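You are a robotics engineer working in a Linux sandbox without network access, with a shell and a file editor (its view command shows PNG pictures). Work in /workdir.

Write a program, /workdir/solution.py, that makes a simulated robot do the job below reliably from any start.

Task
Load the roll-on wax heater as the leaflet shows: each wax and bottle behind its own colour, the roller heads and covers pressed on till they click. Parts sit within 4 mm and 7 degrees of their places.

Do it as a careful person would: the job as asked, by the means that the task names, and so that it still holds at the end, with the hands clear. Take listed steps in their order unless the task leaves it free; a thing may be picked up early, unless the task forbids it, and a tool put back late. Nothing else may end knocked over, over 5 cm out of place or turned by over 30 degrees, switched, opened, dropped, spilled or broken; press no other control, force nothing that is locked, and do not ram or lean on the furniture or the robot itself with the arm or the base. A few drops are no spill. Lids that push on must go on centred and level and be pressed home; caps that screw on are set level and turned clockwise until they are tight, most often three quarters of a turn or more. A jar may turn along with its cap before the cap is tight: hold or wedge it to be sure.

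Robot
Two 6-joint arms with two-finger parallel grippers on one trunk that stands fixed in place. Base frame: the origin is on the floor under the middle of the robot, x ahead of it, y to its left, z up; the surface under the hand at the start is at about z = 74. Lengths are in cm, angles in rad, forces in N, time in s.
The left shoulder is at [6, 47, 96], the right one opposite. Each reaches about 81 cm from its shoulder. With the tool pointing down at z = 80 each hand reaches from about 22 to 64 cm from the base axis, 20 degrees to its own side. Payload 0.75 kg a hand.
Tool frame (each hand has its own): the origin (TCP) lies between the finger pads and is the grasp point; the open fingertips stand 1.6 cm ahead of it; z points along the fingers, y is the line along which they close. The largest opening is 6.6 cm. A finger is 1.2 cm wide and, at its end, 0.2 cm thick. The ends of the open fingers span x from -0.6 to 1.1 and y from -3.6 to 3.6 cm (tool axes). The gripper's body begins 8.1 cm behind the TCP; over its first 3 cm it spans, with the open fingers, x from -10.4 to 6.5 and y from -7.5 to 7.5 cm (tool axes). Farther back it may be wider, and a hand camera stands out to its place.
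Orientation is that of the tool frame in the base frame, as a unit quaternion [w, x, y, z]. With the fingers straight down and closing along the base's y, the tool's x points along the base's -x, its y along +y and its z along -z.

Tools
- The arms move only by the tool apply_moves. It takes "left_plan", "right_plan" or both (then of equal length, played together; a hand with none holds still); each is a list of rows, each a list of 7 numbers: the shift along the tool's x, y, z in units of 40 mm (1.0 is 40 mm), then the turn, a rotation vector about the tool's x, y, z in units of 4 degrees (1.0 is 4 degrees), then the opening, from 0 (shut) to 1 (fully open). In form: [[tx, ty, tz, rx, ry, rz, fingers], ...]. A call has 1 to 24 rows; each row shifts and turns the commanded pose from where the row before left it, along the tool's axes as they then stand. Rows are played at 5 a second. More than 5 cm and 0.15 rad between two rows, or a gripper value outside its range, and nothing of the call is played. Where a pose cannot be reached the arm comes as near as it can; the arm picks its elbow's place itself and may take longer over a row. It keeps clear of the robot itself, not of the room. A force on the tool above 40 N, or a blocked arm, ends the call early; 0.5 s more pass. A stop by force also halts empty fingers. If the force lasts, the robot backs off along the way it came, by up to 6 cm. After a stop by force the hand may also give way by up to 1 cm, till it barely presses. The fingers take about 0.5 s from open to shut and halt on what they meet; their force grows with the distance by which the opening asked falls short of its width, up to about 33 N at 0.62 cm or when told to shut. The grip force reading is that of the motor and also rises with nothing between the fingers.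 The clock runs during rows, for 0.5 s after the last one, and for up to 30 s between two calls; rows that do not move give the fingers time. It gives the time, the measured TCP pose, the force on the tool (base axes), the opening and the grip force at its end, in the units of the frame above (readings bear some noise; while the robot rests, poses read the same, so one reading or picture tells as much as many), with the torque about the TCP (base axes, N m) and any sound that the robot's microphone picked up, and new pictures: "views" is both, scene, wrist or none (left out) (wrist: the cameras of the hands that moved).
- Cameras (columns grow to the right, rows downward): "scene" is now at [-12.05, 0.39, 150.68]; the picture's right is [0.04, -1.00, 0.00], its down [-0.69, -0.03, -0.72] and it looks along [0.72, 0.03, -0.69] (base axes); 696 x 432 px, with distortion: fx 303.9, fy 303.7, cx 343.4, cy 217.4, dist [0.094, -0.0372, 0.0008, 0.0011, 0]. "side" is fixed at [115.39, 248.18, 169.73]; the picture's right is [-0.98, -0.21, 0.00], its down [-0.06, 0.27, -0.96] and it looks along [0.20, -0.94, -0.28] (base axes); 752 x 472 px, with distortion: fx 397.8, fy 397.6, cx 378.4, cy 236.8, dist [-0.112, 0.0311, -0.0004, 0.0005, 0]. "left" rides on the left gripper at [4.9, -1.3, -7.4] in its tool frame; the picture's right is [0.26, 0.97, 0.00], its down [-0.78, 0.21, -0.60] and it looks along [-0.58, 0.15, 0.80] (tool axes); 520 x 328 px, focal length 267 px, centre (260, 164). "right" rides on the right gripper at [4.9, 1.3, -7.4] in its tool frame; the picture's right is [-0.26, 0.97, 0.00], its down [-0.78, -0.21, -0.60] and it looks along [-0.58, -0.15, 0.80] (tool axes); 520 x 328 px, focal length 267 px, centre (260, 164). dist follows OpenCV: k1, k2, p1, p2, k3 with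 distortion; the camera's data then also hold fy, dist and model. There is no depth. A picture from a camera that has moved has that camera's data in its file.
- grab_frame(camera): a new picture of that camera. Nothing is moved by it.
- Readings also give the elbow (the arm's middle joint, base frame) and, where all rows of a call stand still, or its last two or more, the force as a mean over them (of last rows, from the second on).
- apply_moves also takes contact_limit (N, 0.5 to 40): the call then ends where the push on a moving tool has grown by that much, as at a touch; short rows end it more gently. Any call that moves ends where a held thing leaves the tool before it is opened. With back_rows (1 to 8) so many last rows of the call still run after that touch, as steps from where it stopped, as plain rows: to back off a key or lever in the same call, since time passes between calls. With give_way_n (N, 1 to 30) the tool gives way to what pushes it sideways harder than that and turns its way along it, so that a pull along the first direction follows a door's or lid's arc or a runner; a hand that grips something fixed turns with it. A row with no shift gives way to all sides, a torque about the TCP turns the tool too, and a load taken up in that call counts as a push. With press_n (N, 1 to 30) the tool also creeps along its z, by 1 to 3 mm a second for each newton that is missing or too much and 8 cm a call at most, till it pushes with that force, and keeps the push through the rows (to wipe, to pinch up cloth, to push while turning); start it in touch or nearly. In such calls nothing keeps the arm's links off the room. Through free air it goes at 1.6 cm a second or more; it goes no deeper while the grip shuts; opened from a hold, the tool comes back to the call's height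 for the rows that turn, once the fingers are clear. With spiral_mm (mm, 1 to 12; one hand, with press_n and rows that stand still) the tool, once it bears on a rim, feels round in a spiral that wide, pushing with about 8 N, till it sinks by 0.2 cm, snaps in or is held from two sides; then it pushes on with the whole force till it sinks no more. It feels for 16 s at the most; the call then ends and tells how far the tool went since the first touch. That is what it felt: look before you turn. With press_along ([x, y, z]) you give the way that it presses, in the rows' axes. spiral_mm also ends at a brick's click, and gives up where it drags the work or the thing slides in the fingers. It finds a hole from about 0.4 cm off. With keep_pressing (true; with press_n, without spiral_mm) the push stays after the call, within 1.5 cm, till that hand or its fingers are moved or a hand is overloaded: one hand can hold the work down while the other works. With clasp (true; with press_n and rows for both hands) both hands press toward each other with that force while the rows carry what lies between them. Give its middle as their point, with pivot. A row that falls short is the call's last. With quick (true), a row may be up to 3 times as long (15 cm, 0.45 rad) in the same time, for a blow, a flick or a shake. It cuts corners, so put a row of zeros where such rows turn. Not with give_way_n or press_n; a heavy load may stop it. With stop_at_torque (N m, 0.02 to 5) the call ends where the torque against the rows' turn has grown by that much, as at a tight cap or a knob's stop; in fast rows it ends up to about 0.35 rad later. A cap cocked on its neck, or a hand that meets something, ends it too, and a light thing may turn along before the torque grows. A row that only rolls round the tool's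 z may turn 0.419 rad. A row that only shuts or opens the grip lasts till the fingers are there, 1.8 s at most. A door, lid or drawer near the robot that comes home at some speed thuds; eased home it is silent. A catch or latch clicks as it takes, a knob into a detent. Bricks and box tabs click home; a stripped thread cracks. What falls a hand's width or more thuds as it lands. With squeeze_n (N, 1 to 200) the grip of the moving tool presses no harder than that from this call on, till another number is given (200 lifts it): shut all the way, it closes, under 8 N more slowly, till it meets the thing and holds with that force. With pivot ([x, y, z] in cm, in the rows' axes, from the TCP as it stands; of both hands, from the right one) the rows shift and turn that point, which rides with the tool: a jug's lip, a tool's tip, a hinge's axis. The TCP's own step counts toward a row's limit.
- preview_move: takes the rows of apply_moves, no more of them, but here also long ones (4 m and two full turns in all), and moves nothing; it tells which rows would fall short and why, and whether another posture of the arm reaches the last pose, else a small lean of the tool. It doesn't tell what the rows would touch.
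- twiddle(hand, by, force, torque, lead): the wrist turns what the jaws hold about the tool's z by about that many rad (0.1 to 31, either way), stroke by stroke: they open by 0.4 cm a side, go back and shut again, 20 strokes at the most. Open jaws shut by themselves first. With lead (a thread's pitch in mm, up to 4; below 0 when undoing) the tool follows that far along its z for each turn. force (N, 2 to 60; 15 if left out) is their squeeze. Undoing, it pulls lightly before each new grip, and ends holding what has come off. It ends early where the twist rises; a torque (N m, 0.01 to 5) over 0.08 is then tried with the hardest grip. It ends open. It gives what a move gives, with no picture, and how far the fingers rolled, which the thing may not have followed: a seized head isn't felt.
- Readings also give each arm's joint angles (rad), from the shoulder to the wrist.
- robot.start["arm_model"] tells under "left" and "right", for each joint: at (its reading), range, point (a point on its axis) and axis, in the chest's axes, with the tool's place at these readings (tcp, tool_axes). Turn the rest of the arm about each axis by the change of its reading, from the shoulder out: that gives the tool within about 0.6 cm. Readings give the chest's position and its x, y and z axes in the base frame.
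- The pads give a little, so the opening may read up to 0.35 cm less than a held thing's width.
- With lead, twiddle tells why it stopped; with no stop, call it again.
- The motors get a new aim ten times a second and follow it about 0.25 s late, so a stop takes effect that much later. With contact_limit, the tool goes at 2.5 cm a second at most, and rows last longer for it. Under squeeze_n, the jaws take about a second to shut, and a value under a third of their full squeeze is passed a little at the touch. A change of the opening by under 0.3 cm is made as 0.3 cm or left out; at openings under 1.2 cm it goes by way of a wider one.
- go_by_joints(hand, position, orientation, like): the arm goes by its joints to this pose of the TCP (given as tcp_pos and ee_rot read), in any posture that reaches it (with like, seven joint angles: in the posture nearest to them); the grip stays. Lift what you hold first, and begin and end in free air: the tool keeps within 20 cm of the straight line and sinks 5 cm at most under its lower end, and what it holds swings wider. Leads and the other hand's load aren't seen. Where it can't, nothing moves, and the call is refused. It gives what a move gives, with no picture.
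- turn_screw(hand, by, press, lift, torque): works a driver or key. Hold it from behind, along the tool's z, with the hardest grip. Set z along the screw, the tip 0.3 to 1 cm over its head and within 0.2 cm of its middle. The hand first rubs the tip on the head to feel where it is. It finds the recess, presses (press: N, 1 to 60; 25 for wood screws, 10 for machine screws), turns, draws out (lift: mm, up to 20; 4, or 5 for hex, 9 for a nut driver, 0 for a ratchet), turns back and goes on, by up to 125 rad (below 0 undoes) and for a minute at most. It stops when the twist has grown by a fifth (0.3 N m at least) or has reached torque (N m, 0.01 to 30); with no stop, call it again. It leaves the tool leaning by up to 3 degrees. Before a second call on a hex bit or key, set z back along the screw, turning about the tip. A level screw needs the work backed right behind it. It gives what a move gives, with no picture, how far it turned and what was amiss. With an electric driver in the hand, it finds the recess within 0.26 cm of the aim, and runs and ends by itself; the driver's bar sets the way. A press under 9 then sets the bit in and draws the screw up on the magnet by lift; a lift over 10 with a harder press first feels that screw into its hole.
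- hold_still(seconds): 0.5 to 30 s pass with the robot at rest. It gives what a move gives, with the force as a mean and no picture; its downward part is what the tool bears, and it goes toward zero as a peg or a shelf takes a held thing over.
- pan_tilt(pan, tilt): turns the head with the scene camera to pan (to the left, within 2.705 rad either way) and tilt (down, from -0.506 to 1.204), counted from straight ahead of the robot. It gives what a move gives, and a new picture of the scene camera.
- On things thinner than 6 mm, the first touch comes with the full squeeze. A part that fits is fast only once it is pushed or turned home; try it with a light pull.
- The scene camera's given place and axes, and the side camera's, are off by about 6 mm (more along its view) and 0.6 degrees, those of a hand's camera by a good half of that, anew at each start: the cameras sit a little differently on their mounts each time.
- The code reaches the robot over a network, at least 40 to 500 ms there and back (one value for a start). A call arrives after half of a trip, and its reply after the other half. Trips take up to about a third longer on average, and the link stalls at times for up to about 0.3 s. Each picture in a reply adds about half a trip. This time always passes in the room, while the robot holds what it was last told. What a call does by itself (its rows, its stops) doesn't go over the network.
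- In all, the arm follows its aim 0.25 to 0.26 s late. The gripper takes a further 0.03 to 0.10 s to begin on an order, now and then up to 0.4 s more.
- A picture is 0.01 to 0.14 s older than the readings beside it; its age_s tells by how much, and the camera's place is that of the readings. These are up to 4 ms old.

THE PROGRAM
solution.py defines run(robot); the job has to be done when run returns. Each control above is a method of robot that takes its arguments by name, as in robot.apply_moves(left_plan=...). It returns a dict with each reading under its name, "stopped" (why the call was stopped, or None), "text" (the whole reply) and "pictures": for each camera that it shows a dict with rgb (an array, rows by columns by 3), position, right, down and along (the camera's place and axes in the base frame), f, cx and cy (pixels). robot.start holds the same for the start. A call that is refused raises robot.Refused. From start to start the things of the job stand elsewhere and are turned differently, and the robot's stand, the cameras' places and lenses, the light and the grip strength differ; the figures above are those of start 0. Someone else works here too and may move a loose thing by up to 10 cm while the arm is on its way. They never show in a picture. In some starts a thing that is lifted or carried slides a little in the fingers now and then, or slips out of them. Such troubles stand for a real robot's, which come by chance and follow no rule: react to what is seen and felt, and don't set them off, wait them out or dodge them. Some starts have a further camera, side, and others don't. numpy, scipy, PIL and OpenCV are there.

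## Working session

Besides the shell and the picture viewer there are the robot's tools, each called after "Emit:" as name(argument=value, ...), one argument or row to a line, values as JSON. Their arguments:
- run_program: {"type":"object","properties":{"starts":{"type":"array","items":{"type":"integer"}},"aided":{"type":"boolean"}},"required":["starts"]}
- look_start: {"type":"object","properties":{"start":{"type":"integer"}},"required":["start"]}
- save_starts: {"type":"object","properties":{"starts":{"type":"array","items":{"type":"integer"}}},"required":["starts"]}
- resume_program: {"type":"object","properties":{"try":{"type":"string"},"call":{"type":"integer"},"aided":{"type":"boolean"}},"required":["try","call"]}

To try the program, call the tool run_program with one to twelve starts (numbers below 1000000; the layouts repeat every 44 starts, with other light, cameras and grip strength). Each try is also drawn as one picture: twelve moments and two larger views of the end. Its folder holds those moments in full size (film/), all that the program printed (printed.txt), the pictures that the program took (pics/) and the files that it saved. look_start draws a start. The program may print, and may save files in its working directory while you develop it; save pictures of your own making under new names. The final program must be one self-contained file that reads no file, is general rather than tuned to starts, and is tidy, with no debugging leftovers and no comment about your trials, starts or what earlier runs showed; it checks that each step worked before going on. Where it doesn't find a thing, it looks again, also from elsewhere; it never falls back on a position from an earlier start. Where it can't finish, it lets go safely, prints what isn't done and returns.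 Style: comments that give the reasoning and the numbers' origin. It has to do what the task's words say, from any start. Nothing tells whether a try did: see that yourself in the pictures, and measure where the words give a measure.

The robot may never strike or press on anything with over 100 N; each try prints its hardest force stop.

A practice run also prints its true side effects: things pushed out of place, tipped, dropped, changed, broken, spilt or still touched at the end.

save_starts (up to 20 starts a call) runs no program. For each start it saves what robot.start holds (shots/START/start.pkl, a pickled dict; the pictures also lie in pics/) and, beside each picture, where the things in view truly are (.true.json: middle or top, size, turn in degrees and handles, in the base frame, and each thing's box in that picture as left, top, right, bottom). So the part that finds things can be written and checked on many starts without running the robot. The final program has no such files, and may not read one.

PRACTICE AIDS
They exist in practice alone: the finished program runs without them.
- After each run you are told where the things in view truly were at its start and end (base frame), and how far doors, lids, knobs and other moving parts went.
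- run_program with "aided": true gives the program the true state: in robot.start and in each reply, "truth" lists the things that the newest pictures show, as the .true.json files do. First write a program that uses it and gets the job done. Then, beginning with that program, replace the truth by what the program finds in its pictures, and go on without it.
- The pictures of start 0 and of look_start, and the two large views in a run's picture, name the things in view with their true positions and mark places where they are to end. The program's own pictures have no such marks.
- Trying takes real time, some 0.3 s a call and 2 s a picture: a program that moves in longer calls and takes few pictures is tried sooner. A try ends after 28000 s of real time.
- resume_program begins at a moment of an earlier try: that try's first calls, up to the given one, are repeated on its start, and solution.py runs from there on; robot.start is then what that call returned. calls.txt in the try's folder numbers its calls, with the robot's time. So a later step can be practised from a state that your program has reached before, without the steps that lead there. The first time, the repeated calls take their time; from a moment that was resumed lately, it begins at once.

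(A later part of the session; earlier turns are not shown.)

```bash
cd /workdir && cat src/h_dock.py src/i_load.py
```

```text
class Docker(Surveyor):
    """Brings the dock to where both arms reach all of it from above, its labels toward the robot."""
    HOME = standing(28, 0, TABLE, -90)

    def dock_way(self, straight):
        """Poses 2 cm or 8 degrees apart: `straight` cm toward the robot, on to the middle between
        the trays' near ends, where there is room to turn, round, and home."""
        here = self.dock.pose
        x, y = here.p[:2]
        stops = [(x, y, here.yaw)]
        yaw = here.yaw + wrap(self.HOME.yaw - here.yaw)
        if x > 32:
            middle = np.mean([side * min((side * body.pose.p[1] for body in self.loose
                                          if side * (body.pose.p[1] - y) > 0), default=30) for side in (1, -1)])
            stops += [(max(x - straight, min(41, x)), y, here.yaw), (min(41, x), middle, here.yaw),
                      (min(41, x), middle, yaw), (28, middle, yaw)]
        stops = np.array(stops + [(*self.HOME.p[:2], yaw)])
        way = [here]
        for a, b in zip(stops, stops[1:]):
            count = int(np.linalg.norm((b - a) / (2, 2, 8)) + 0.9)
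            way += [standing(*stop[:2], TABLE, stop[2]) for stop in np.linspace(a, b, count + 1)[1:]]
        return way

    def dock_plan(self, hands):
        """The hand and the grip on a socket that leave the least of the way: (hand, grip, poses).

        Turning the dock by an outer socket would pry the fingers open, so those only tow it."""
        options = []
        for straight, hand, wax, yaw, tilt, tip in itertools.product(
                (0, 9), hands, WAXES, (0, 180), (0, -12, 12, -24, 24, -35, 35), (0, -8, 8)):
            grip = Pose((*SOCKETS[wax], RIM + 0.2 + 0.006 * abs(tilt)),
                        turn(EZ, yaw) @ turn(EX, tip) @ turn(EY, tilt) @ DOWN)
            # Tilted far toward its long side, the gripper would come down on the dock.
            if grip.R[2, 0] > 0.45 or not hand.reaches(self.dock.pose * grip, 5):
                continue
            way, poses = self.dock_way(straight), []
            for pose in way:
                tool = pose * grip
                if not hand.reaches(tool, 5) or gap(hand.bodies(tool), [*self.loose, self.PLINTH], 1.5) < 1.5 \
                        or poses and np.abs(hand.joints(tool) - hand.joints(poses[-1] * grip)).max() > 0.6 \
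                        or wax != "rose" and (len(poses) > 6 or abs(wrap(pose.yaw - way[0].yaw)) > 1):
                    break
                poses.append(pose)
            if len(poses) > min(2, len(way) - 1):
                cost = len(way) - len(poses) + 0.05 * abs(tilt) + 0.4 * abs(tip) + 0.3 * straight + 2 * (wax != "rose")
                options.append((cost, hand, grip, poses))
        if not options:
            raise Trouble("the dock is out of reach")
        return min(options, key=lambda o: o[0])[1:]

    def sight_dock(self, hand, reply):
        """Whether this hand's picture shows the dock where it is thought to be; refines both."""
        view = hand.view(reply)
        if lock(view, self.loaded, self.loose, reach=3.5) < 0.5:
            return False
        seen = Body(self.dock.shape, self.dock.pose, sigmas(0.05, 1.5, 0.8, 0.03))
        fit([view], [seen], self.things(self.dock), (1.6, 1, 0.8))
        self.move_load(seen.pose)
        hand.learn(view)
        return True

    def slide_dock(self):
        """The dock is heavier than a hand's payload, so it is slid, with a part of its weight lifted."""
        for _ in range(8):
            miss = self.HOME.twist_from(self.dock.pose)
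            if np.linalg.norm(miss[3:5]) < 2 and abs(miss[2]) < np.radians(6):
                return
            hand, grip, _ = self.dock_plan(self.hands)
            self.park(self.other(hand))
            above = self.raised(hand, (self.dock.pose * grip).shifted(10 * EZ), 3)
            try:
                if self.sight_dock(hand, self.travel(hand, above, views="wrist")):
                    self.drag_dock(hand)
            except Trouble as trouble:
                print(trouble)
            self.find_dock()
        raise Trouble("the dock could not be brought within reach")

    def drag_dock(self, hand):
        _, grip, way = self.dock_plan([hand])
        way = [way[0].inverse() * pose for pose in way]
        above = self.raised(hand, (self.dock.pose * grip).shifted(4.5 * EZ), 2.0)
        if not self.sight_dock(hand, self.travel(hand, above, views="wrist")):
            return
        # The socket is 4.92 cm across: the open fingers clear it by 8 mm a side.
        way = [self.dock.pose * pose for pose in way]
        hand.settle(hand.pulled_in((way[0] * grip).shifted(2.5 * EZ)), -EZ)
        try:
            hand.go(way[0] * grip, stride=1.0)
            hand.grip(0, squeeze_n=200)
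            if abs(hand.width - 4.9) > 0.45:
                raise Trouble("the fingers missed the dock's socket")
            # The closing fingers have squared the hand. A command 1.8 cm higher lifts some 10 N.
            grip = Pose(grip.p, (way[0].inverse() * hand.pose).R)
            way = way[:1] + list(itertools.takewhile(lambda pose: hand.reaches(pose * grip, -2), way[1:]))
            lift = 1.0 if grip.p[0] else 1.8
            hand.go(*[(pose * grip).shifted(lift * EZ) for pose in way], stride=1.5)
            hand.go(way[-1] * grip, stride=0.6)
        finally:
            hand.grip(WIDEST)
            left = hand.pose * grip.inverse()
            self.move_load(standing(*left.p[:2], TABLE, left.yaw))
            hand.go(hand.pulled_in(hand.pose.shifted(7 * EZ)))


class Loader(Docker):
    """Takes the parts from the trays and puts them in their seats."""
    TILTS = (0, -10, 10, -18, 18, -25, 25, -32, 32)

    def setting(self, hand, seat, hold, spare=12):
        """How to turn a part that is held like this on its seat: (cost, its pose there), or None.

        The readings' error in that posture may not be known yet, hence the `spare` degrees."""
        place, options = self.place_of(seat), []
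        for yaw in seat.kind.yaws:
            pose = place * standing(0, 0, 0, yaw)
            tool = pose * hold.inverse()
            if all(hand.reaches(tool.shifted(height * EZ), spare) for height in (0, seat.kind.entry + 3)):
                beside = [body for body in self.loaded if not (seat.below and body is seat.below.part)]
                room = gap(hand.bodies(tool, WIDEST)[:2], [*beside, self.PLINTH], 2.0)
                if room > 0.5:
                    # The gripper's long side is best turned away from the other hand, which watches.
                    options.append((8 * (2 - room) + 2 * abs(hand.joints(tool)[5]) + 2 * hand.side * tool.R[1, 0], pose))
        return min(options, key=lambda o: o[0], default=None)

    def plan(self, seat, part, hands, yaws=None):
        """The plainest grip that a hand can take on the part and bring to the seat.

        A tilt about the line of closing brings the wrist nearer at no cost. A tip across that
        line tips the part as the fingers shut, so it is kept for what is out of reach otherwise."""
        kind, options, best = seat.kind, [], (np.inf, None)
        tips = [0] if kind.shape.round else [0, -6, 6, -12, 12, -17, 17, -22, 22, -27, 27]
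        for hand, yaw, tilt, tip in itertools.product(hands, yaws or kind.yaws, self.TILTS, tips):
            tool = part.pose * kind.grip(yaw, tilt, tip)
            if hand.reaches(tool, 5):
                options.append((abs(tilt) + 1.5 * abs(tip) + 2 * abs(hand.joints(tool)[5]), hand, yaw, tilt, tip, tool))
        for cost, hand, yaw, tilt, tip, tool in sorted(options, key=lambda o: o[0]):
            if cost > best[0]:
                break
            room = min(gap(hand.bodies(tool.shifted(-back * tool.R[:, 2]), WIDEST), self.things(part), 1.0)
                       for back in (0, 3))
            setting = room > 0.3 and self.setting(hand, seat, kind.grip(yaw, tilt).inverse())
            if setting and cost + setting[0] + 30 * (1 - room) < best[0]:
                best = (cost + setting[0] + 30 * (1 - room), (hand, yaw, tilt, tip))
        return best[1]

    def take(self, seat):
        """Picks up a part for this seat. Gives the hand that holds it, or None if it has to look anew."""
        kind = seat.kind
        parts = sorted((body for body in self.loose if body.shape is kind.shape), key=lambda b: b.pose.p[0])
        part, plan = next(((p, plan) for p in parts for plan in [self.plan(seat, p, self.hands)] if plan), (None, None))
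        if plan is None:
            raise Trouble(f"no {kind.name} is within reach")
        hand, yaw, tilt, tip = plan
        tool = part.pose * kind.grip(yaw, tilt, tip)
        # The first look is from above all loose things, in case one of them has been moved.
        above = hand.pulled_in(tool.shifted(-(TRAY + 14.5 - tool.p[2]) / abs(tool.R[2, 2]) * tool.R[:, 2]))
        if not self.confirm(hand, self.travel(hand, self.raised(hand, above, 2.5), views="wrist"), part):
            raise Trouble(f"the {kind.name} is no longer where it was")
        for _ in range(4):
            plan = self.plan(seat, part, [hand], [yaw])
            if plan is None:
                raise Trouble(f"the {kind.name} is out of reach")
            _, yaw, tilt, tip = plan
            tool = part.pose * kind.grip(yaw, tilt, tip)
            # The second is from where the fingertips are 1 cm above its top.
            back = (kind.shape.size[2] - kind.tips + 1) / abs(tool.R[2, 2]) * -tool.R[:, 2]
            if not self.confirm(hand, hand.settle(tool.shifted(back), tool.R[:, 2], views="wrist"), part):
                raise Trouble(f"the {kind.name} is no longer where it was")
            tool = part.pose * kind.grip(yaw, tilt, tip)
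            miss = tool.shifted(back).twist_from(hand.pose)
            if np.linalg.norm(miss[3:]) < 0.7 and np.linalg.norm(miss[:3]) < np.radians(3) and hand.reaches(tool, -2):
                break
        else:
            raise Trouble(f"the hand did not come to rest over the {kind.name}")
        hand.go(tool.shifted(0.7 * back), tool, stride=1.0, contact_limit=14)
        hand.hold = kind.grip(yaw, tilt).inverse()
        if tip:
            # Shutting lightly, the hand follows the part's top as it tips about its foot.
            lift = kind.thickness / 2 * abs(np.sin(np.radians(tip))) + 0.1
            hand.fingers = 0
            hand.go(Pose(part.pose.p + lift * EZ - tool.R @ hand.hold.p, tool.R), stride=0.5, squeeze_n=4)
        hand.grip(0, squeeze_n=kind.squeeze)
        self.loose.remove(part)
        hand.held = part
        self.check_grip(hand, kind)
        hand.go(self.raised(hand, hand.pose, 2.5), stride=1.5)
        self.check_grip(hand, kind)
        return hand

    def check_grip(self, hand, kind):
        # The pads give by up to 0.35 cm.
        if not -0.5 < hand.width - kind.thickness < 0.25:
            raise Trouble(f"the {kind.name} is not in the fingers (opening {hand.width:.1f} cm)")

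    def posts(self, watcher, target, obstacles):
        """Poses for the watching hand on either side of the row, 90 degrees apart as seen from the target."""
        posts, labels = [], self.dock.pose.carry([(0, -4.6, PLATE)])
        for side in (1, -1):
            options = []
            for off, elevation, distance, below in itertools.product(
                    (45, 35, 55, 25), (14, 20, 28, 36, 46), (24, 28, 32), (16, 8, 22)):
                # The dock sets the picture right, so it is to lie in the half that the fingers leave free.
                over = np.degrees((target[2] - TABLE - RIM - 1) / distance) * np.cos(np.radians(elevation))
                pose = watcher.aimed(target, -watcher.side * (90 + side * off), elevation, distance, below - over)
                if watcher.reaches(pose, 6) and in_sight(pose.carry(watcher.mount.p), labels, None, [self.PLINTH]).all():
                    options.append((abs(off - 45) + abs(elevation - 26) + 3 * distance + 1.5 * abs(below - 16), pose))
            for _, pose in sorted(options, key=lambda o: o[0]):
                if self.room(watcher, pose, obstacles) > 2.8:
                    posts.append(pose)
                    break
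        if not posts:
            raise Trouble("there is no place to watch from")
        return sorted(posts, key=lambda pose: np.linalg.norm(pose.p - watcher.pose.p))

    def watch(self, watcher, hand, reply=None):
        """The watching hand's picture, set right by the dock and its load."""
        view = watcher.view(reply)
        if lock(view, self.loaded, [*hand.bodies(), *self.loose, self.PLINTH], reach=3.0) < 0.38:
            raise Trouble("the dock is not where it was")
        watcher.learn(view)
        return view

    def measure(self, views, part, screens):
        """Fits a part at the dock, and what is already on it, to the watcher's pictures."""
        screens = [*screens, *self.loose, self.PLINTH]
        others = [body for body in self.loaded if body is not part]
        for view in views:
            trial = copy.copy(view)
            trial.prior = view.frame
            lock(trial, [part], [*others, *screens], reach=1.5, rolls=(0, -3, 3))
            part.pose = view.frame * trial.frame.inverse() * part.pose
        fit(views, [part, *others], screens, (3.5, 2.5, 1.6, 1.0, 0.8))
        return part.support

    def sight(self, hand, views):
        """Measures the held part, and so how it truly sits under the hand. Gives the surprise.

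        One picture tells little along its line of sight; there the last measurement holds."""
        part = hand.held
        part.pose = part.prior = hand.pose * hand.hold
        part.spread = sigmas(3, 3, 0.6, 0.5) if len(views) > 1 else sigmas(0.7, 0.7, 0.08, 0.08)
        if views[0].hand is hand:
            part.spread = sigmas(1.5, 1.5, 0.2, 0.2)
        if self.measure(views, part, hand.bodies()[:2]) < 0.4:
            raise Trouble("the held part is not to be seen")
        hand.hold = hand.pose.inverse() * part.pose
        return part.pose.twist_from(part.prior)

    def both_sides(self, watcher, hand, posts, target):
        """A picture from each post, beginning with the one that the watcher stands at."""
        views = [self.watch(watcher, hand)]
        if len(posts) > 1:
            posts.reverse()
            # The straight way would cut in toward the working hand, so the watcher swings round.
            middle = watcher.aimed(target, -90 * watcher.side, 42, 29, 16)
            self.travel(watcher, self.raised(watcher, middle, 3, unit(middle.p - target), hand.bodies()))
            views.append(self.watch(watcher, hand, self.travel(watcher, posts[0], views="wrist")))
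        return views

    def press(self, hand, tool, clicks, limit):
        """Pushes down toward a pose of the tool till the part is home, or the force reads `limit`.

        Some 6 N of that reading are the joints' own friction, and the arm gives 1 cm to 10 N."""
        height, push = hand.pose.p[2] - tool.p[2], 0
        for _ in range(25):
            aim, left = 0, limit + 3 - hand.force[2]
            if height > 0.9:
                aim, push = max(height - np.clip(left / 10, 0.4, 1.5), 0), max(hand.force[2] - 6, 0)
            else:
                push += min(left, 5)
            hand.go(tool.shifted(aim * EZ), push=-push * EZ, stride=0.5)
            before, height = height, hand.pose.p[2] - tool.p[2]
            home = hand.clicked if clicks else height < 0.3 and before - height < 0.1
            # Going deeper than the seat allows, the fingers are sliding on the part or past it.
            if home or height < -0.5 or hand.force[2] > limit and before - height < 0.2:
                break
        hand.go(tool.shifted(height * EZ), push=-2 * EZ)
        return home

    def put(self, hand, seat):
        """Brings the held part into its seat, led by what the other hand's camera shows."""
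        kind, watcher, part = seat.kind, self.other(hand), hand.held
        setting = self.setting(hand, seat, hand.hold, spare=2)
        if setting is None:
            raise Trouble(f"the {kind.name} cannot be brought to its seat in this grip")
        way_round = self.place_of(seat).inverse() * setting[1]

        def goal(height=0):
            return (self.place_of(seat) * way_round).shifted(height * EZ)

        def tool(height=0):
            return goal(height) * hand.hold.inverse()

        def both_sides():
            return self.both_sides(watcher, hand, posts, target)

        def look(thorough):
            if kind.shape.clear:
                return [self.watch(hand, hand)]
            return both_sides() if thorough else [self.watch(watcher, hand)]

        first = self.raised(hand, tool(kind.entry + 1), 2.0)
        target = goal(kind.entry + 1).p
        posts = self.posts(watcher, target, hand.bodies(tool(), WIDEST) + hand.bodies(first))
        self.travel(watcher, posts[0])
        self.travel(hand, first)
        self.sight(hand, look(True))
        hand.go(hand.pulled_in(tool(part.pose.p[2] - goal().p[2])), tool(kind.entry + 1.2), stride=1.5)
        hover, doubtful, hand.clicked = kind.entry + 0.5, False, False
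        for attempt in range(8):
            hand.settle(tool(hover), -EZ, 1 if hand.trimmed else 2)
            surprise = self.sight(hand, look(doubtful))
            doubtful = np.linalg.norm(surprise[3:]) > 0.25 or np.linalg.norm(surprise[:3]) > np.radians(1.5)
            if doubtful:
                continue
            # A part that meets a rim instead of the opening stays behind by the 7 mm of this try.
            hand.go(*hand.run_up(tool(hover), -EZ), tool(kind.entry - 0.7), stride=0.5)
            seated = tool()
            if kind.clicks:
                if self.press(hand, seated, True, 28):
                    break
                # If it stands in line, the grip was too weak; the fingertips will press it home.
                self.sight(hand, look(True))
                miss = part.pose.twist_from(goal())
                if np.linalg.norm(miss[3:5]) < 0.2 and miss[5] < kind.entry and part.pose.lean < 4:
                    break
            elif hand.pose.p[2] - seated.p[2] < kind.entry - 0.3:
                self.press(hand, seated, False, 28)
                break
            hand.go(tool(hover), stride=0.5)
            doubtful = True
        else:
            raise Trouble(f"the {kind.name} does not go in")
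        part.pose = hand.pose * hand.hold
        hand.grip(WIDEST)
        hand.held, seat.part = None, part
        for attempt in range(3):
            hand.go(self.raised(hand, hand.pose, 2.5), stride=1.5)
            part.prior, part.spread = part.pose, sigmas(1.5, 2, 0.3, 0.4)
            seen = self.measure(both_sides(), part, hand.bodies()) > 0.4
            miss = part.pose.twist_from(goal())
            # Three quarters of the task's 4 mm and 7 degrees leave room for the error of measuring.
            if not seen or np.linalg.norm(miss[3:5]) > 0.3 or np.linalg.norm(miss[:3]) > np.radians(5.2):
                break
            if miss[5] < 0.25 and (hand.clicked or not kind.clicks):
                part.pose = part.prior = standing(*part.pose.p[:2], goal().p[2], part.pose.yaw)
                part.spread = sigmas(0.2, 0.7, 0.04, 0.03)
                seat.done = True
                return
            if attempt < 2:
                self.poke(hand, kind, seated, miss[5])
                part.pose = part.pose.shifted(-miss[5] * EZ)
        raise Trouble(f"the {seat.name} does not sit as it should")

    def poke(self, hand, kind, seated, height):
        """Presses on the top of a part that is `height` short of the place where `seated` held it.

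        Fingertips 6 mm apart stand firmly on a flat top, and astride the crest of a roller."""
        corner = min((seated.R @ c for c in finger_corners(0, 1, 1.7)), key=lambda c: c[2])
        tool = seated.shifted((-corner[0], -corner[1], kind.shape.size[2] - kind.tips))
        hand.grip(0.6, squeeze_n=200)
        hand.settle(tool.shifted((height + 0.8) * EZ), -EZ)
        self.press(hand, tool, kind.clicks, 33)
        hand.go(tool.shifted((height + 1.5) * EZ))
        hand.fingers = 1
```

```bash
cd /workdir && cat tmp/spy.py tmp/dbg.py tmp/dev.py tmp/rp.py tmp/res.py; cut -c1-200 tmp/x5.py | head; cat tmp/t23.py; cat tmp/t12.py
```

```text
import pickle
np.set_printoptions(precision=2,suppress=True,linewidth=200)
class Spy:
    def __init__(s,robot): s.r=robot; s.start=robot.start; s.Refused=robot.Refused; s.log=[]; s.tag=''; s.last=robot.start; s.truth=robot.start.get('truth',[])
    def __getattr__(s,n):
        def f(**k):
            r=getattr(s.r,n)(**k); s.log.append(dict(r,tag=s.tag,call=n,args=k)); s.last=r if 'time' in r else s.last; s.truth=r.get('truth') or s.truth; return r
        return f
def shape_of(name):
    if 'dock' in name: return dock_shape()
    if 'piece' in name: return piece_shape()
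    if 'cartridge' in name: return cartridge_shape(name.split()[0])
    if 'roller' in name: return head_shape()
    if 'cover' in name: return cover_shape()
    if 'bottle' in name: return bottle_shape('blue' if 'clean' in name else 'purple')
def run(robot):
    robot=Spy(robot)
    try: work(robot)
    finally: pickle.dump(robot.log,open('log.pkl','wb'))


import time
LOG=open('debug.txt','w')
def say(*a): print(*a,file=LOG,flush=True)
def f2(v): return '['+' '.join('%.2f'%x for x in np.ravel(v))+']'
def tw(t): return 'r'+f2(np.degrees(t[:3]))+' p'+f2(t[3:])
def truth_rel(W,part,goalp=None):
    T=W.robot.truth
    if not T: return ''
    d=[t for t in T if 'dock' in t['name']]
    c=[t for t in T if shape_of(t['name']) and np.allclose(shape_of(t['name']).size,part.shape.size)]
    if not d or not c: return ''
    t=min(c,key=lambda t:np.linalg.norm(t['centre']-part.middle)); D=standing(*d[0]['centre'][:2],TABLE,d[0]['yaw'])
    return 'true mid %s yaw %.0f tilt %.0f'%(f2(D.inverse().carry(t['centre'])),wrap(t['yaw']-d[0]['yaw'],180),t['tilt'])
def rel(W,b):
    P=W.dock.pose.inverse()*b.pose
    return 'mid %s foot %s yaw %.1f lean %.1f sup %.2f/%d'%(f2(P.carry((0,0,b.shape.size[2]/2))),f2(P.p),wrap(P.yaw,180),P.lean,b.support,b.shown)
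def overlay(view,bodies,screens,sc=2):
    im=cv2.resize((255*(view.rgb[:,:,::-1]/255.)**.8).astype('u1'),None,fx=sc,fy=sc,interpolation=cv2.INTER_CUBIC)
    for b in bodies:
        t=Trace(view,b,[*bodies,*screens])
        if not len(t): continue
        t.search(3); w=t.misfit(.7)[2]
        for p,a,k in zip(t.pixels,t.along,w):
            p=(p+.5)*sc-.5
            cv2.line(im,tuple(((p-a*1.5)*8).astype(int)),tuple(((p+a*1.5)*8).astype(int)),(0,255,255) if k>.5 else (0,0,255),1,cv2.LINE_AA,3)
    return im[::-1,::-1]
def wrapm(cls,name):
    def deco(f):
        old=getattr(cls,name); setattr(cls,name,lambda *a,**k:f(old,*a,**k)); return f
    return deco
@wrapm(Loader,'measure')
def _(old,W,views,part,screens,*a,**k):
    if SINGLE and len(views)>1:
        for v in views:
            keep=[(b,b.pose) for b in W.loaded]; b=Body(part.shape,part.pose,part.spread); b.prior=part.prior
            if part in W.loaded: continue
            old(W,[copy.copy(v)],b,screens,*a,**k); say('      single',rel(W,b))
            for x,p in keep: x.pose=p
    before=part.pose
    r=old(W,views,part,screens,*a,**k)
    say(f'   #{len(W.robot.log)} v{len(views)}',rel(W,part),truth_rel(W,part),'| chg',tw(part.pose.twist_from(before)))
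    bodies=list({id(x):x for x in [part,*W.loaded]}.values())
    cv2.imwrite('m%04d.jpg'%len(W.robot.log),np.hstack([overlay(v,bodies,screens) for v in views]))
    P=lambda p:(p.p,p.R)
    SHOTS.append((len(W.robot.log),[(v.rgb,P(v.frame),P(v.mount),v.focal,v.centre,np.packbits(v.free)) for v in views],[(b.shape.size,b.shape.spots[:1],P(b.pose)) for b in bodies],[(b.shape.size,b.shape.blocks,P(b.pose)) for b in screens]))
    return r
@wrapm(Surveyor,'confirm')
def _(old,W,hand,reply,part):
    b=part.pose; r=old(W,hand,reply,part); say(f'  #{len(W.robot.log)} confirm',r,tw(part.pose.twist_from(b)),'err',f2(hand.error[0]),f2(np.degrees(rotvec(hand.error[1])))); return r
@wrapm(Loader,'plan')
def _(old,W,seat,part,hands,*a):
    r=old(W,seat,part,hands,*a)
    if len(hands)>1: say('  plan',f2(part.pose.p),r and (r[0].name,*r[1:]))
    return r
@wrapm(Arm,'play')
def _(old,h,*a,**k):
    try: r=old(h,*a,**k)
    except Trouble as e: say(f'  #{len(h.robot.log)} TROUBLE',e,h.robot.last['text'][:300].split('time:')[0]); raise
    extra={k:v for k,v in r.items() if 'sound' in k or 'hear' in k}
    if (VERBOSE and h.held) or extra or 'click' in r['text']: say(f'      #{len(h.robot.log)} {h.name[0]} miss',tw(h.read.twist_from(h.aim)),'F',f2(h.force),'w',h.width,extra or '')
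    return r
@wrapm(Surveyor,'find_dock')
def _(old,W):
    old(W); say(f'#{len(W.robot.log)} dock',f2(W.dock.pose.p),'%.1f'%W.dock.pose.yaw,[(t['centre'],t['yaw']) for t in W.robot.truth if 'dock' in t['name']])
SINGLE=False; VERBOSE=True; SHOTS=[]
def snapshot(W):
    P=lambda p:(p.p.tolist(),p.R.tolist())
    idx=lambda b:[i for i,x in enumerate(W.seats) if x.kind.shape is b.shape][0]
    return dict(model=W.robot.start['arm_model'],dock=P(W.dock.pose),loose=[(idx(b),P(b.pose),W.hands.index(b.finder),float(b.score)) for b in W.loose],
        seats=[(x.part and P(x.part.pose),x.done) for x in W.seats],
        hands=[(P(h.mount),float(h.mount_support),[e.tolist() for e in h.error],[(q.tolist(),[x.tolist() for x in e]) for q,e in h.errors],h.lag.tolist(),P(h.command),P(h.aim)) for h in W.hands])
def restore(robot,S):
    robot.start=dict(robot.start,arm_model=S['model'],pictures=dict(left=None,right=None)); robot.last=robot.start
    cal=Hand.calibrate; Hand.calibrate=lambda h,p:None; W=JOB(robot); Hand.calibrate=cal
    W.dock=Body(dock_shape(),Pose(*S['dock']))
    for i,p,f,sc in S['loose']:
        b=Body(W.seats[i].kind.shape,Pose(*p),W.STANDING); b.finder=W.hands[f]; b.score=sc; W.loose.append(b)
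    for x,(p,d) in zip(W.seats,S['seats']):
        if p: x.part=Body(x.kind.shape,Pose(*p),sigmas(0.2,0.7,0.04,0.03))
        x.done=d
    A=np.array
    for h,(m,ms,e,es,lag,c,a) in zip(W.hands,S['hands']):
        h.mount=Pose(*m); h.mount_support=ms; h.error=tuple(map(A,e)); h.errors=[(A(q),tuple(map(A,x))) for q,x in es]; h.lag=A(lag); h.command=Pose(*c); h.aim=Pose(*a)
    return W
STATE=None; JOB=Loader
def work(robot):
    try:
        if STATE: W=restore(robot,STATE)
        else:
            W=Loader(robot)
            W.find_dock(); W.survey(W.hands); say('survey',[(f2(b.pose.p[:2]),round(float(b.score),2)) for b in W.loose],time.process_time())
            W.slide_dock()
        for seat in W.seats[:NSEATS]:
            if seat.done: continue
            say(f'#{len(robot.log)} SEAT',seat.name,'t',robot.last['time'],'cpu %.0f'%time.process_time())
            open('state_%s.txt'%seat.name.replace(' ','_'),'w').write(repr((robot.last['time'],snapshot(W))))
            W.put(W.take(seat),seat)
        for h in W.hands: W.park(h)
    except Exception as e:
        import traceback; say(traceback.format_exc()); print(repr(e))
    finally:
        pickle.dump(SHOTS,open('shots.pkl','wb'))
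NSEATS=14
import pickle,json,sys,time,glob
for f in ('a_geom','b_shapes','b_parts','c_view','c_seek','d_arm','e_eye','f_table','g_survey','h_dock','i_load','spy'): exec(open(f'/workdir/{"tmp" if f=="spy" else "src"}/{f}.py').read())
def tool(r,h):
    q=r[h+'_ee_rot']; return Pose(r[h+'_tcp_pos'],Rotation.from_quat([*q[1:],q[0]]).as_matrix())
def draw(view,bodies,sc=3,crop=None,flip=True,text='',gamma=.8,screens=()):
    im=cv2.resize((255*(view.rgb[:,:,::-1]/255.)**gamma).astype('u1'),None,fx=sc,fy=sc,interpolation=cv2.INTER_CUBIC)
    for b in bodies:
        t=Trace(view,b,[*bodies,*screens])
        if not len(t): continue
        t.search(3); w=t.misfit(.7)[2]
        for p,a,k in zip(t.pixels,t.along,w):
            p=(p+.5)*sc-.5
            cv2.line(im,tuple(((p-a*2)*8).astype(int)),tuple(((p+a*2)*8).astype(int)),(0,255,255) if k>.5 else (0,0,255),1,cv2.LINE_AA,3)
    if flip: im=im[::-1,::-1]
    if crop: x,y,w,h=[int(c*sc) for c in crop]; im=im[y:y+h,x:x+w]
    im=np.ascontiguousarray(im); cv2.putText(im,text,(5,20),0,.6,(0,255,255),1)
    return im
def mont(ims,nc,name='/workdir/tmp/a.png'):
    H=max(i.shape[0] for i in ims);W=max(i.shape[1] for i in ims)
    ims=[cv2.copyMakeBorder(i,0,H-i.shape[0],0,W-i.shape[1],0) for i in ims]
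    while len(ims)%nc: ims.append(ims[0]*0)
    cv2.imwrite(name,np.vstack([np.hstack(ims[i:i+nc]) for i in range(0,len(ims),nc)]))
def truth_of(s):
    T={}
    for f in glob.glob(f'/workdir/shots/{s}/pics/*.true.json'):
        for t in json.load(open(f))['things']: T[(t['name'],tuple(t['centre']))]=t
    return list(T.values())
class Dummy:
    def __init__(s,start): s.start=start
def sweep_views(s,run='008'):
    st=pickle.load(open(f'/workdir/shots/{s}/start.pkl','rb')); rob=Dummy(st)
    H={n:Hand(rob,n) for n in ('left','right')}
    for n,h in H.items(): h.calibrate(st['pictures'][n])
    V=[];T={}
    for r in pickle.load(open(f'/workdir/runs/{run}_start{s}/log.pkl','rb')):
        for n in r.get('pictures',{}):
            H[n].note(r); V.append(H[n].view(r))
            for t in r.get('truth',[]): T[(t['name'],tuple(np.round(t['centre'][:2],0)))]=t
    return H,V,list(T.values())
def true_bodies(T):
    B=[]
    for t in T:
        if shape_of(t['name']):
            b=Body(shape_of(t['name']),standing(*t['centre'][:2],t['foot_top_z'][0],t['yaw'])); b.name=t['name']; B.append(b)
    return B
def restored(run,seat):
    src=open('/workdir/tmp/dbg.py').read(); a=src.index('def restore('); b=src.index('STATE=None')
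    g=dict(globals(),JOB=globals().get('Job',Loader)); exec(src[a:b],g)
    t,S=eval(open(f'/workdir/runs/{run}/state_{seat}.txt').read())
    log=pickle.load(open(f'/workdir/runs/{run}/log.pkl','rb'))
    st=pickle.load(open('/workdir/shots/0/start.pkl','rb'))
    r=[r for r in log if r.get('time')==t][-1]
    return g['restore'](Dummy(dict(st,**{k:v for k,v in r.items() if k!='pictures'})),S),log
exec(open('/workdir/tmp/dev.py').read())
def replay(run,seat):
    W,log=restored(run,seat)
    t,S=eval(open(f'/workdir/runs/{run}/state_{seat}.txt').read())
    idx=[i for i,r in enumerate(log) if r.get('time')==t]
    class Replay:
        def __init__(s): s.i=idx[-1]+1 if idx else 0; s.Refused=Exception
        def __getattr__(s,n):
            def f(**k):
                while log[s.i]['call']!=n: s.i+=1
                r=log[s.i]; s.i+=1; s.last=r; return r
            return f
    W.robot=Replay()
    for h in W.hands: h.robot=W.robot
    return W,log
oldv=Hand.view
def v(h,r=None):
    h.lastview=oldv(h,r); return h.lastview
Hand.view=v
# usage: res.py run_dir seat_name [extra lines]  -> writes tmp/x5.py and tells the call to resume from
import sys,re
t,S=eval(open(f'/workdir/runs/{sys.argv[1]}/state_{sys.argv[2]}.txt').read())
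open('/workdir/tmp/x5.py','w').write(f'STATE={S!r}\n'+'\n'.join(sys.argv[3:])+'\n')
print([l for l in open(f'/workdir/runs/{sys.argv[1]}/calls.txt') if abs(float(l.split()[1])-t)<.06][-1:],t)
STATE={'model': {'left': {'at': [1.06343, 0.32673, 0.00017, 1.1322, 0.00244, 1.6996, 1.05784], 'range': [[-3.05433, 3.05433], [-1.81514, 1.22173], [0.0, 0.0], [0.03491, 3.10669], [-3.05433, 3.05433], 
NSEATS=12
@wrapm(Loader,'take')
def _(old,W,seat):
    h=old(W,seat); W.robot.grab_frame(camera=h.name); say('  own pic',len(W.robot.log)); return h
@wrapm(Loader,'both_sides')
def _(old,W,w,h,*a):
    W.robot.grab_frame(camera=h.name); say('  own pic',len(W.robot.log)); return old(W,w,h,*a)
exec(open('/workdir/tmp/rp.py').read())
W,log=replay('016_start0','honey_cover'); H=W.hands[0]; kind=W.seats[9].kind
def model(v):
    s = Shape((6.4, 3.8, 5.85), clear=True, spacing=.4 if v else .6)
    w=v.get('w',.2)
    if not v or v.get('block',1): s.box((6.4, 3.8), 0, 5.85)
    else: s.rectangle((6.4,3.8),0); s.rectangle((6.4,3.8),5.85); s.uprights((6.4,3.8),0,5.85)
    if v.get('top'): s.rectangle((6.4-2*w,3.8-2*w),5.85,weight=v['top'])
    if v.get('under'): s.rectangle((6.4,3.8),5.85-w,weight=v['under'])
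    if v.get('foot'): s.rectangle((6.4-2*w,3.8-2*w),0,weight=v['foot'])
    if v.get('up'): s.uprights((6.4-2*w,3.8-2*w),0,5.65,weight=v['up'])
    s.spots=list(map(tuple,cover_shape().spots))
    return s.finish()
sets=[((180,0),(6,10,14)),((180,0),(29,32,36,38)),((180,-18),(58,61))]
rng=np.random.default_rng(0); ims=[]
VAR=[{},dict(top=.6),dict(top=.6,under=.6),dict(block=0),dict(block=0,top=.6,foot=.8),dict(block=0,top=.6,foot=.8,under=.5,up=.5),dict(block=0,top=.6,foot=.8,w=.15),dict(block=0,top=.6,foot=.8,w=.25)]
for v in VAR:
    S=model(v); print(v)
    for (yaw,tilt),ks in sets:
        nom=kind.grip(yaw,tilt).inverse(); out=[]; sup=[]; rng=np.random.default_rng(0)
        for k in ks:
            j=max(i for i in range(k) if 'time' in log[i]); H.note(log[j]); view=H.view(log[k-1]); view.frame=view.prior=Pose(); view.spread=sigmas(1.5,1.5,.2,.2)
            for r in range(3):
                t=copy.copy(view); b=Body(S,nom.moved(rng.normal(size=6)*sigmas(1,1,.1,.1)*(r>0)))
                sup.append(lock(t,[b],reach=1.0,rolls=[0])); h=t.frame.inverse()*b.pose; out.append(h.twist_from(nom)*[57.3,57.3,57.3,10,10,10])
                if r==0 and k in (6,14,32,58) and v is VAR[int(sys.argv[1])]: ims.append(draw(t,[b],3,crop=(130,60,220,258)))
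        out=np.array(out); print('   mean',out.mean(0),'sd',out.std(0),'sup %.2f'%np.mean(sup))
mont(ims,4)
exec(open('/workdir/tmp/dev.py').read())
def world(s):
    st=pickle.load(open(f'shots/{s}/start.pkl','rb')); Hand.calibrate=lambda h,p:setattr(h,'mount',Pose((4.9,-1.3*h.side,-7.4)))
    W=Loader(Dummy(st)); B=true_bodies(truth_of(s))
    key={'piece':'honey hand piece','roller':'honey roller head','cover':'honey cover','clean':'blue bottle','oil':'purple bottle','honey':'honey cartridge','rose':'rose cartridge','aloe':'aloe cartridge'}
    for b in B:
        if 'dock' in b.name: W.dock=b; continue
        b.shape=[x for x in W.seats if x.name==[v for k,v in key.items() if k in b.name][0]][0].kind.shape; W.loose.append(b)
    for h in W.hands: h.read=h.aim=Pose((24,52*h.side,100),DOWN)
    return W
if __name__=='__main__':
  for s in map(int,sys.argv[1:]):
    W=world(s); t0=time.time(); out=f'{s} n{len(W.loose)} dock'
    for i in range(5):
        way=W.dock_way(); c,h,g=W.dock_grip(way,W.hands); out+=f' {h.name[0]}{c}/{len(way)} gap{min(gap([Body(W.dock.shape,p)],W.loose) for p in way[:max(c,1)]):.1f}'
        W.move_load(way[max(c-1,0)])
        if c==len(way): break
    W.move_load(W.HOME); out+=' |'
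    for seat in W.seats:
        parts=sorted((b for b in W.loose if b.shape is seat.kind.shape),key=lambda b:b.pose.p[0])
        plan=W.plan(seat,parts[0],W.hands) if parts else None
        if not plan: out+=' NONE' if parts else ' -'; seat.part=Body(seat.kind.shape,W.place_of(seat))
        else:
            h,yaw,tilt,tip=plan; hold=seat.kind.grip(yaw,tilt).inverse(); pose=W.setting(h,seat,hold)[1]
            obs=[b for z in (0,seat.kind.entry+3) for b in h.bodies((pose*hold.inverse()).shifted(z*EZ),WIDEST)]
            W.loose.remove(parts[0])
            try: n=len(W.posts(W.other(h),pose.p+(seat.kind.entry+1)*EZ,obs))
            except Trouble: n=0
            out+=f' {h.name[0]}{tilt}/{tip}'+('' if n==2 else f'!{n}'); seat.part=Body(seat.kind.shape,pose)
    print(out,'%.0fs'%(time.time()-t0))
```

```bash
cd /workdir && sed -i "s/replay('016_start0','honey_cover')/replay('016_start0','rose_cover')/" tmp/t23.py && timeout 500 python3 tmp/t23.py 5 2>&1 | tail -40
```

```text
{}
   mean [ 1.38  0.65  0.01 -0.33 -0.17  0.15] sd [0.96 0.51 0.29 0.92 1.1  1.35] sup 0.79
   mean [ 1.    0.5   0.39  0.13  0.42 -0.66] sd [1.11 0.66 0.4  0.77 1.13 0.79] sup 0.74
   mean [ 0.59 -0.04  0.37 -0.63  1.92 -2.5 ] sd [1.1  0.89 0.85 0.84 1.75 0.81] sup 0.68
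{'top': 0.6}
   mean [ 1.98  1.08  0.16 -0.26 -0.37  0.03] sd [1.08 0.47 0.38 0.96 1.19 1.14] sup 0.70
   mean [ 1.58  0.72  0.7   0.14  0.16 -0.83] sd [1.22 0.69 0.63 0.83 1.17 0.64] sup 0.67
   mean [ 0.61 -0.26 -0.27 -0.    1.97 -3.19] sd [1.36 0.57 1.17 0.87 1.71 0.93] sup 0.62
{'top': 0.6, 'under': 0.6}
   mean [ 1.86  1.1   0.22 -0.37 -0.21  0.07] sd [1.04 0.55 0.37 1.02 1.19 1.18] sup 0.72
   mean [ 1.69  0.96  0.76  0.31  0.05 -1.1 ] sd [1.04 0.56 0.51 0.76 1.   0.46] sup 0.67
   mean [ 1.09  0.56  0.44  0.05  1.68 -3.66] sd [1.35 0.33 1.08 1.35 1.63 1.34] sup 0.61
{'block': 0}
   mean [ 3.42  1.26  0.63  0.33 -2.33  0.12] sd [1.04 0.26 0.71 0.38 0.81 1.51] sup 0.69
   mean [ 2.41  1.    0.78  0.69 -1.29 -0.66] sd [1.99 0.33 0.82 0.7  1.78 1.16] sup 0.66
   mean [ 1.16  0.09  0.14 -0.28  0.47 -2.29] sd [1.36 0.95 0.74 1.36 1.15 1.5 ] sup 0.64
{'block': 0, 'top': 0.6, 'foot': 0.8}
   mean [ 2.4   1.22  0.43  0.31 -1.61 -0.26] sd [1.32 0.6  0.78 0.21 0.26 0.93] sup 0.60
   mean [ 2.4   0.89  1.1   0.52 -1.01 -0.99] sd [1.73 0.41 0.7  0.82 1.29 1.47] sup 0.59
   mean [ 0.56  0.36 -0.05  0.08 -0.01 -2.74] sd [1.38 0.42 0.34 1.58 0.3  2.14] sup 0.61
{'block': 0, 'top': 0.6, 'foot': 0.8, 'under': 0.5, 'up': 0.5}
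   mean [ 2.92  1.37  0.49  0.06 -1.24 -0.17] sd [0.57 0.27 0.34 0.8  0.36 1.28] sup 0.62
   mean [ 2.66  0.97  0.83  0.45 -0.88 -1.37] sd [1.28 0.52 0.61 0.8  1.33 0.7 ] sup 0.58
   mean [ 1.32  0.61  0.06  0.69  0.02 -3.78] sd [1.1  0.47 0.51 1.62 0.35 1.9 ] sup 0.58
{'block': 0, 'top': 0.6, 'foot': 0.8, 'w': 0.15}
   mean [ 3.03  0.96  0.3   0.28 -2.2  -0.12] sd [0.86 0.31 0.65 0.65 0.73 1.28] sup 0.58
   mean [ 2.55  0.78  1.03  0.38 -1.19 -0.41] sd [1.75 0.59 0.71 1.07 1.69 1.29] sup 0.57
   mean [ 0.8   0.25 -0.07 -0.36  0.07 -2.23] sd [1.2  0.34 0.34 1.55 0.42 2.08] sup 0.59
{'block': 0, 'top': 0.6, 'foot': 0.8, 'w': 0.25}
   mean [ 1.8   0.73  0.28  0.09 -1.18 -0.18] sd [1.17 0.55 0.32 0.11 0.2  0.71] sup 0.64
   mean [ 2.19  0.82  0.76  0.46 -1.   -0.96] sd [1.4  0.3  0.47 0.89 0.99 0.79] sup 0.60
   mean [ 0.68  0.26 -0.02  0.1  -0.23 -2.83] sd [1.31 0.39 0.54 1.59 0.5  2.24] sup 0.61
```

```bash
cd /workdir && cut -c1-190 runs/016_start0/debug.txt | awk '!/ miss / || /heard/ || $(NF-2)+0>14' | sed 's/| chg.*//' ; ls runs/016_start0/*.jpg
```

```text
#0 SEAT honey cover t 731.0 cpu 1
  plan [42.06 19.93 74.39] ('left', 180, 0, 6)
  #1 confirm True r[-0.06 0.04 -1.51] p[-0.03 -0.05 0.06] err [0.15 0.28 0.20] [2.39 2.18 0.10]
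  #2 confirm True r[-0.05 -0.00 -0.12] p[0.14 -0.03 -0.03] err [0.13 0.28 0.07] [3.48 2.27 0.03]
  own pic 6
   #10 v1 mid [-8.82 1.62 19.12] foot [-8.84 1.69 16.19] yaw 1.8 lean 1.5 sup 0.81/39 true mid [-8.90 1.80 19.10] yaw 2 tilt 1 
   #14 v1 mid [-8.21 0.93 13.36] foot [-8.24 0.88 10.44] yaw 0.0 lean 1.1 sup 0.81/41 true mid [-8.20 1.10 13.40] yaw 0 tilt 2 
      #16 l miss r[-0.19 -0.08 0.48] p[-0.09 -0.02 0.04] F [0.50 -0.70 12.30] w 3.7 {'heard': 'snap'}
  own pic 20
   #23 v2 mid [-7.99 0.77 12.09] foot [-8.02 0.76 9.17] yaw 0.7 lean 0.6 sup 0.72/122 true mid [-8.10 0.90 12.20] yaw 1 tilt 0 
#23 SEAT rose cover t 788.9 cpu 7
  plan [48.98 20.12 74.28] ('left', 180, 0, 17)
  #24 confirm True r[-0.04 -0.06 0.15] p[0.00 0.04 0.09] err [0.14 0.28 -0.01] [2.17 1.32 -0.06]
  #25 confirm True r[-0.08 -0.01 0.23] p[0.08 0.18 0.04] err [0.14 0.27 0.19] [4.68 1.63 -0.07]
  own pic 29
   #32 v1 mid [0.01 0.65 19.49] foot [-0.01 0.56 16.57] yaw 0.0 lean 1.7 sup 0.78/39 true mid [-0.10 0.80 19.60] yaw -1 tilt 4 
   #36 v1 mid [-0.16 0.60 13.39] foot [-0.17 0.54 10.47] yaw -1.3 lean 1.2 sup 0.80/44 true mid [-0.20 0.80 13.50] yaw -1 tilt 2 
   #38 v1 mid [-0.02 0.84 13.35] foot [-0.04 0.88 10.43] yaw 0.2 lean 0.8 sup 0.78/43 true mid [-0.10 1.00 13.40] yaw 0 tilt 1 
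      #41 l miss r[-0.42 0.28 -0.29] p[0.07 -0.11 0.05] F [1.00 -0.50 16.10] w 3.7 
      #42 l miss r[-0.34 0.20 -0.28] p[-0.01 -0.07 -0.07] F [1.50 -4.70 23.70] w 3.7 {'heard': 'snap'}
  own pic 46
   #49 v2 mid [0.02 0.69 12.06] foot [0.03 0.67 9.13] yaw 0.3 lean 0.3 sup 0.74/120 true mid [0.00 0.80 12.20] yaw 0 tilt 0 
#49 SEAT aloe cover t 844.9 cpu 14
  plan [55.74 20.68 74.35] ('left', 180, -18, 0)
  #50 confirm True r[0.01 -0.00 0.47] p[0.34 -0.00 0.00] err [0.11 0.30 -0.22] [1.20 -2.79 -0.30]
  #51 confirm True r[-0.01 0.00 -0.16] p[0.07 0.38 -0.01] err [0.11 0.28 0.01] [0.48 -0.97 -0.08]
  #52 confirm True r[-0.01 -0.00 -3.23] p[0.06 -0.20 -0.03] err [0.11 0.29 0.47] [0.89 1.40 -0.51]
  #53 confirm True r[0.00 -0.01 3.08] p[0.01 -0.22 -0.01] err [0.11 0.30 0.58] [2.14 0.68 -0.65]
  #54 confirm True r[-0.00 -0.00 -0.25] p[0.02 0.03 0.00] err [0.11 0.30 0.53] [2.42 0.94 -0.76]
  own pic 58
   #61 v1 mid [7.95 1.33 21.28] foot [7.97 1.34 18.35] yaw -2.0 lean 0.5 sup 0.74/46 true mid [7.50 0.70 21.10] yaw -1 tilt 2 
      #62 l miss r[-3.40 -1.00 -0.16] p[-0.08 -0.68 3.58] F [-2.30 3.20 24.20] w 3.68 
      #63 l miss r[-4.48 -1.46 -0.49] p[-0.12 -0.86 4.28] F [-5.00 11.20 25.10] w 3.68 
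  #64 TROUBLE the left arm stopped: stopped in row 7 (left hand): the force on the tool passed its limit at 40 N (the readings are from after the stop); the commanded pose is now the measure
Traceback (most recent call last):
  File "solution.py", line 1722, in work
    W.put(W.take(seat),seat)
    ~~~~~^^^^^^^^^^^^^^^^^^^
  File "solution.py", line 1548, in put
    hand.settle(tool(hover), -EZ, 1 if hand.trimmed else 2)
    ~~~~~~~~~~~^^^^^^^^^^^^^^^^^^^^^^^^^^^^^^^^^^^^^^^^^^^^
  File "solution.py", line 942, in settle
    reply = self.go(*self.run_up(pose, heading), stride=1.0, **(options if count == times - 1 else {}))
  File "solution.py", line 927, in go
    return self.play(commands[1:], still=1, **options)
           ~~~~~~~~~^^^^^^^^^^^^^^^^^^^^^^^^^^^^^^^^^^
  File "solution.py", line 1654, in <lambda>
    old=getattr(cls,name); setattr(cls,name,lambda *a,**k:f(old,*a,**k)); return f
                                                          ~^^^^^^^^^^^^
  File "solution.py", line 1682, in _
    try: r=old(h,*a,**k)
           ~~~^^^^^^^^^^
  File "solution.py", line 901, in play
    raise Trouble(f"the {self.name} arm stopped: {reply['stopped'] or 'out of reach'}")
<run_path>.Trouble: the left arm stopped: stopped in row 7 (left hand): the force on the tool passed its limit at 40 N (the readings are from after the stop); the commanded pose is now the m

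runs/016_start0/m0010.jpg
runs/016_start0/m0014.jpg
runs/016_start0/m0023.jpg
runs/016_start0/m0032.jpg
runs/016_start0/m0036.jpg
runs/016_start0/m0038.jpg
runs/016_start0/m0049.jpg
runs/016_start0/m0061.jpg
```

```bash
cd /workdir && python3 -c "
import cv2,numpy as np
ims=[cv2.imread(f'runs/016_start0/m{k:04d}.jpg') for k in (10,14,32,61)]
cv2.imwrite('tmp/a.png',np.vstack([np.hstack(ims[:2]),np.hstack(ims[2:])]))"
```

```text
(no output)
```

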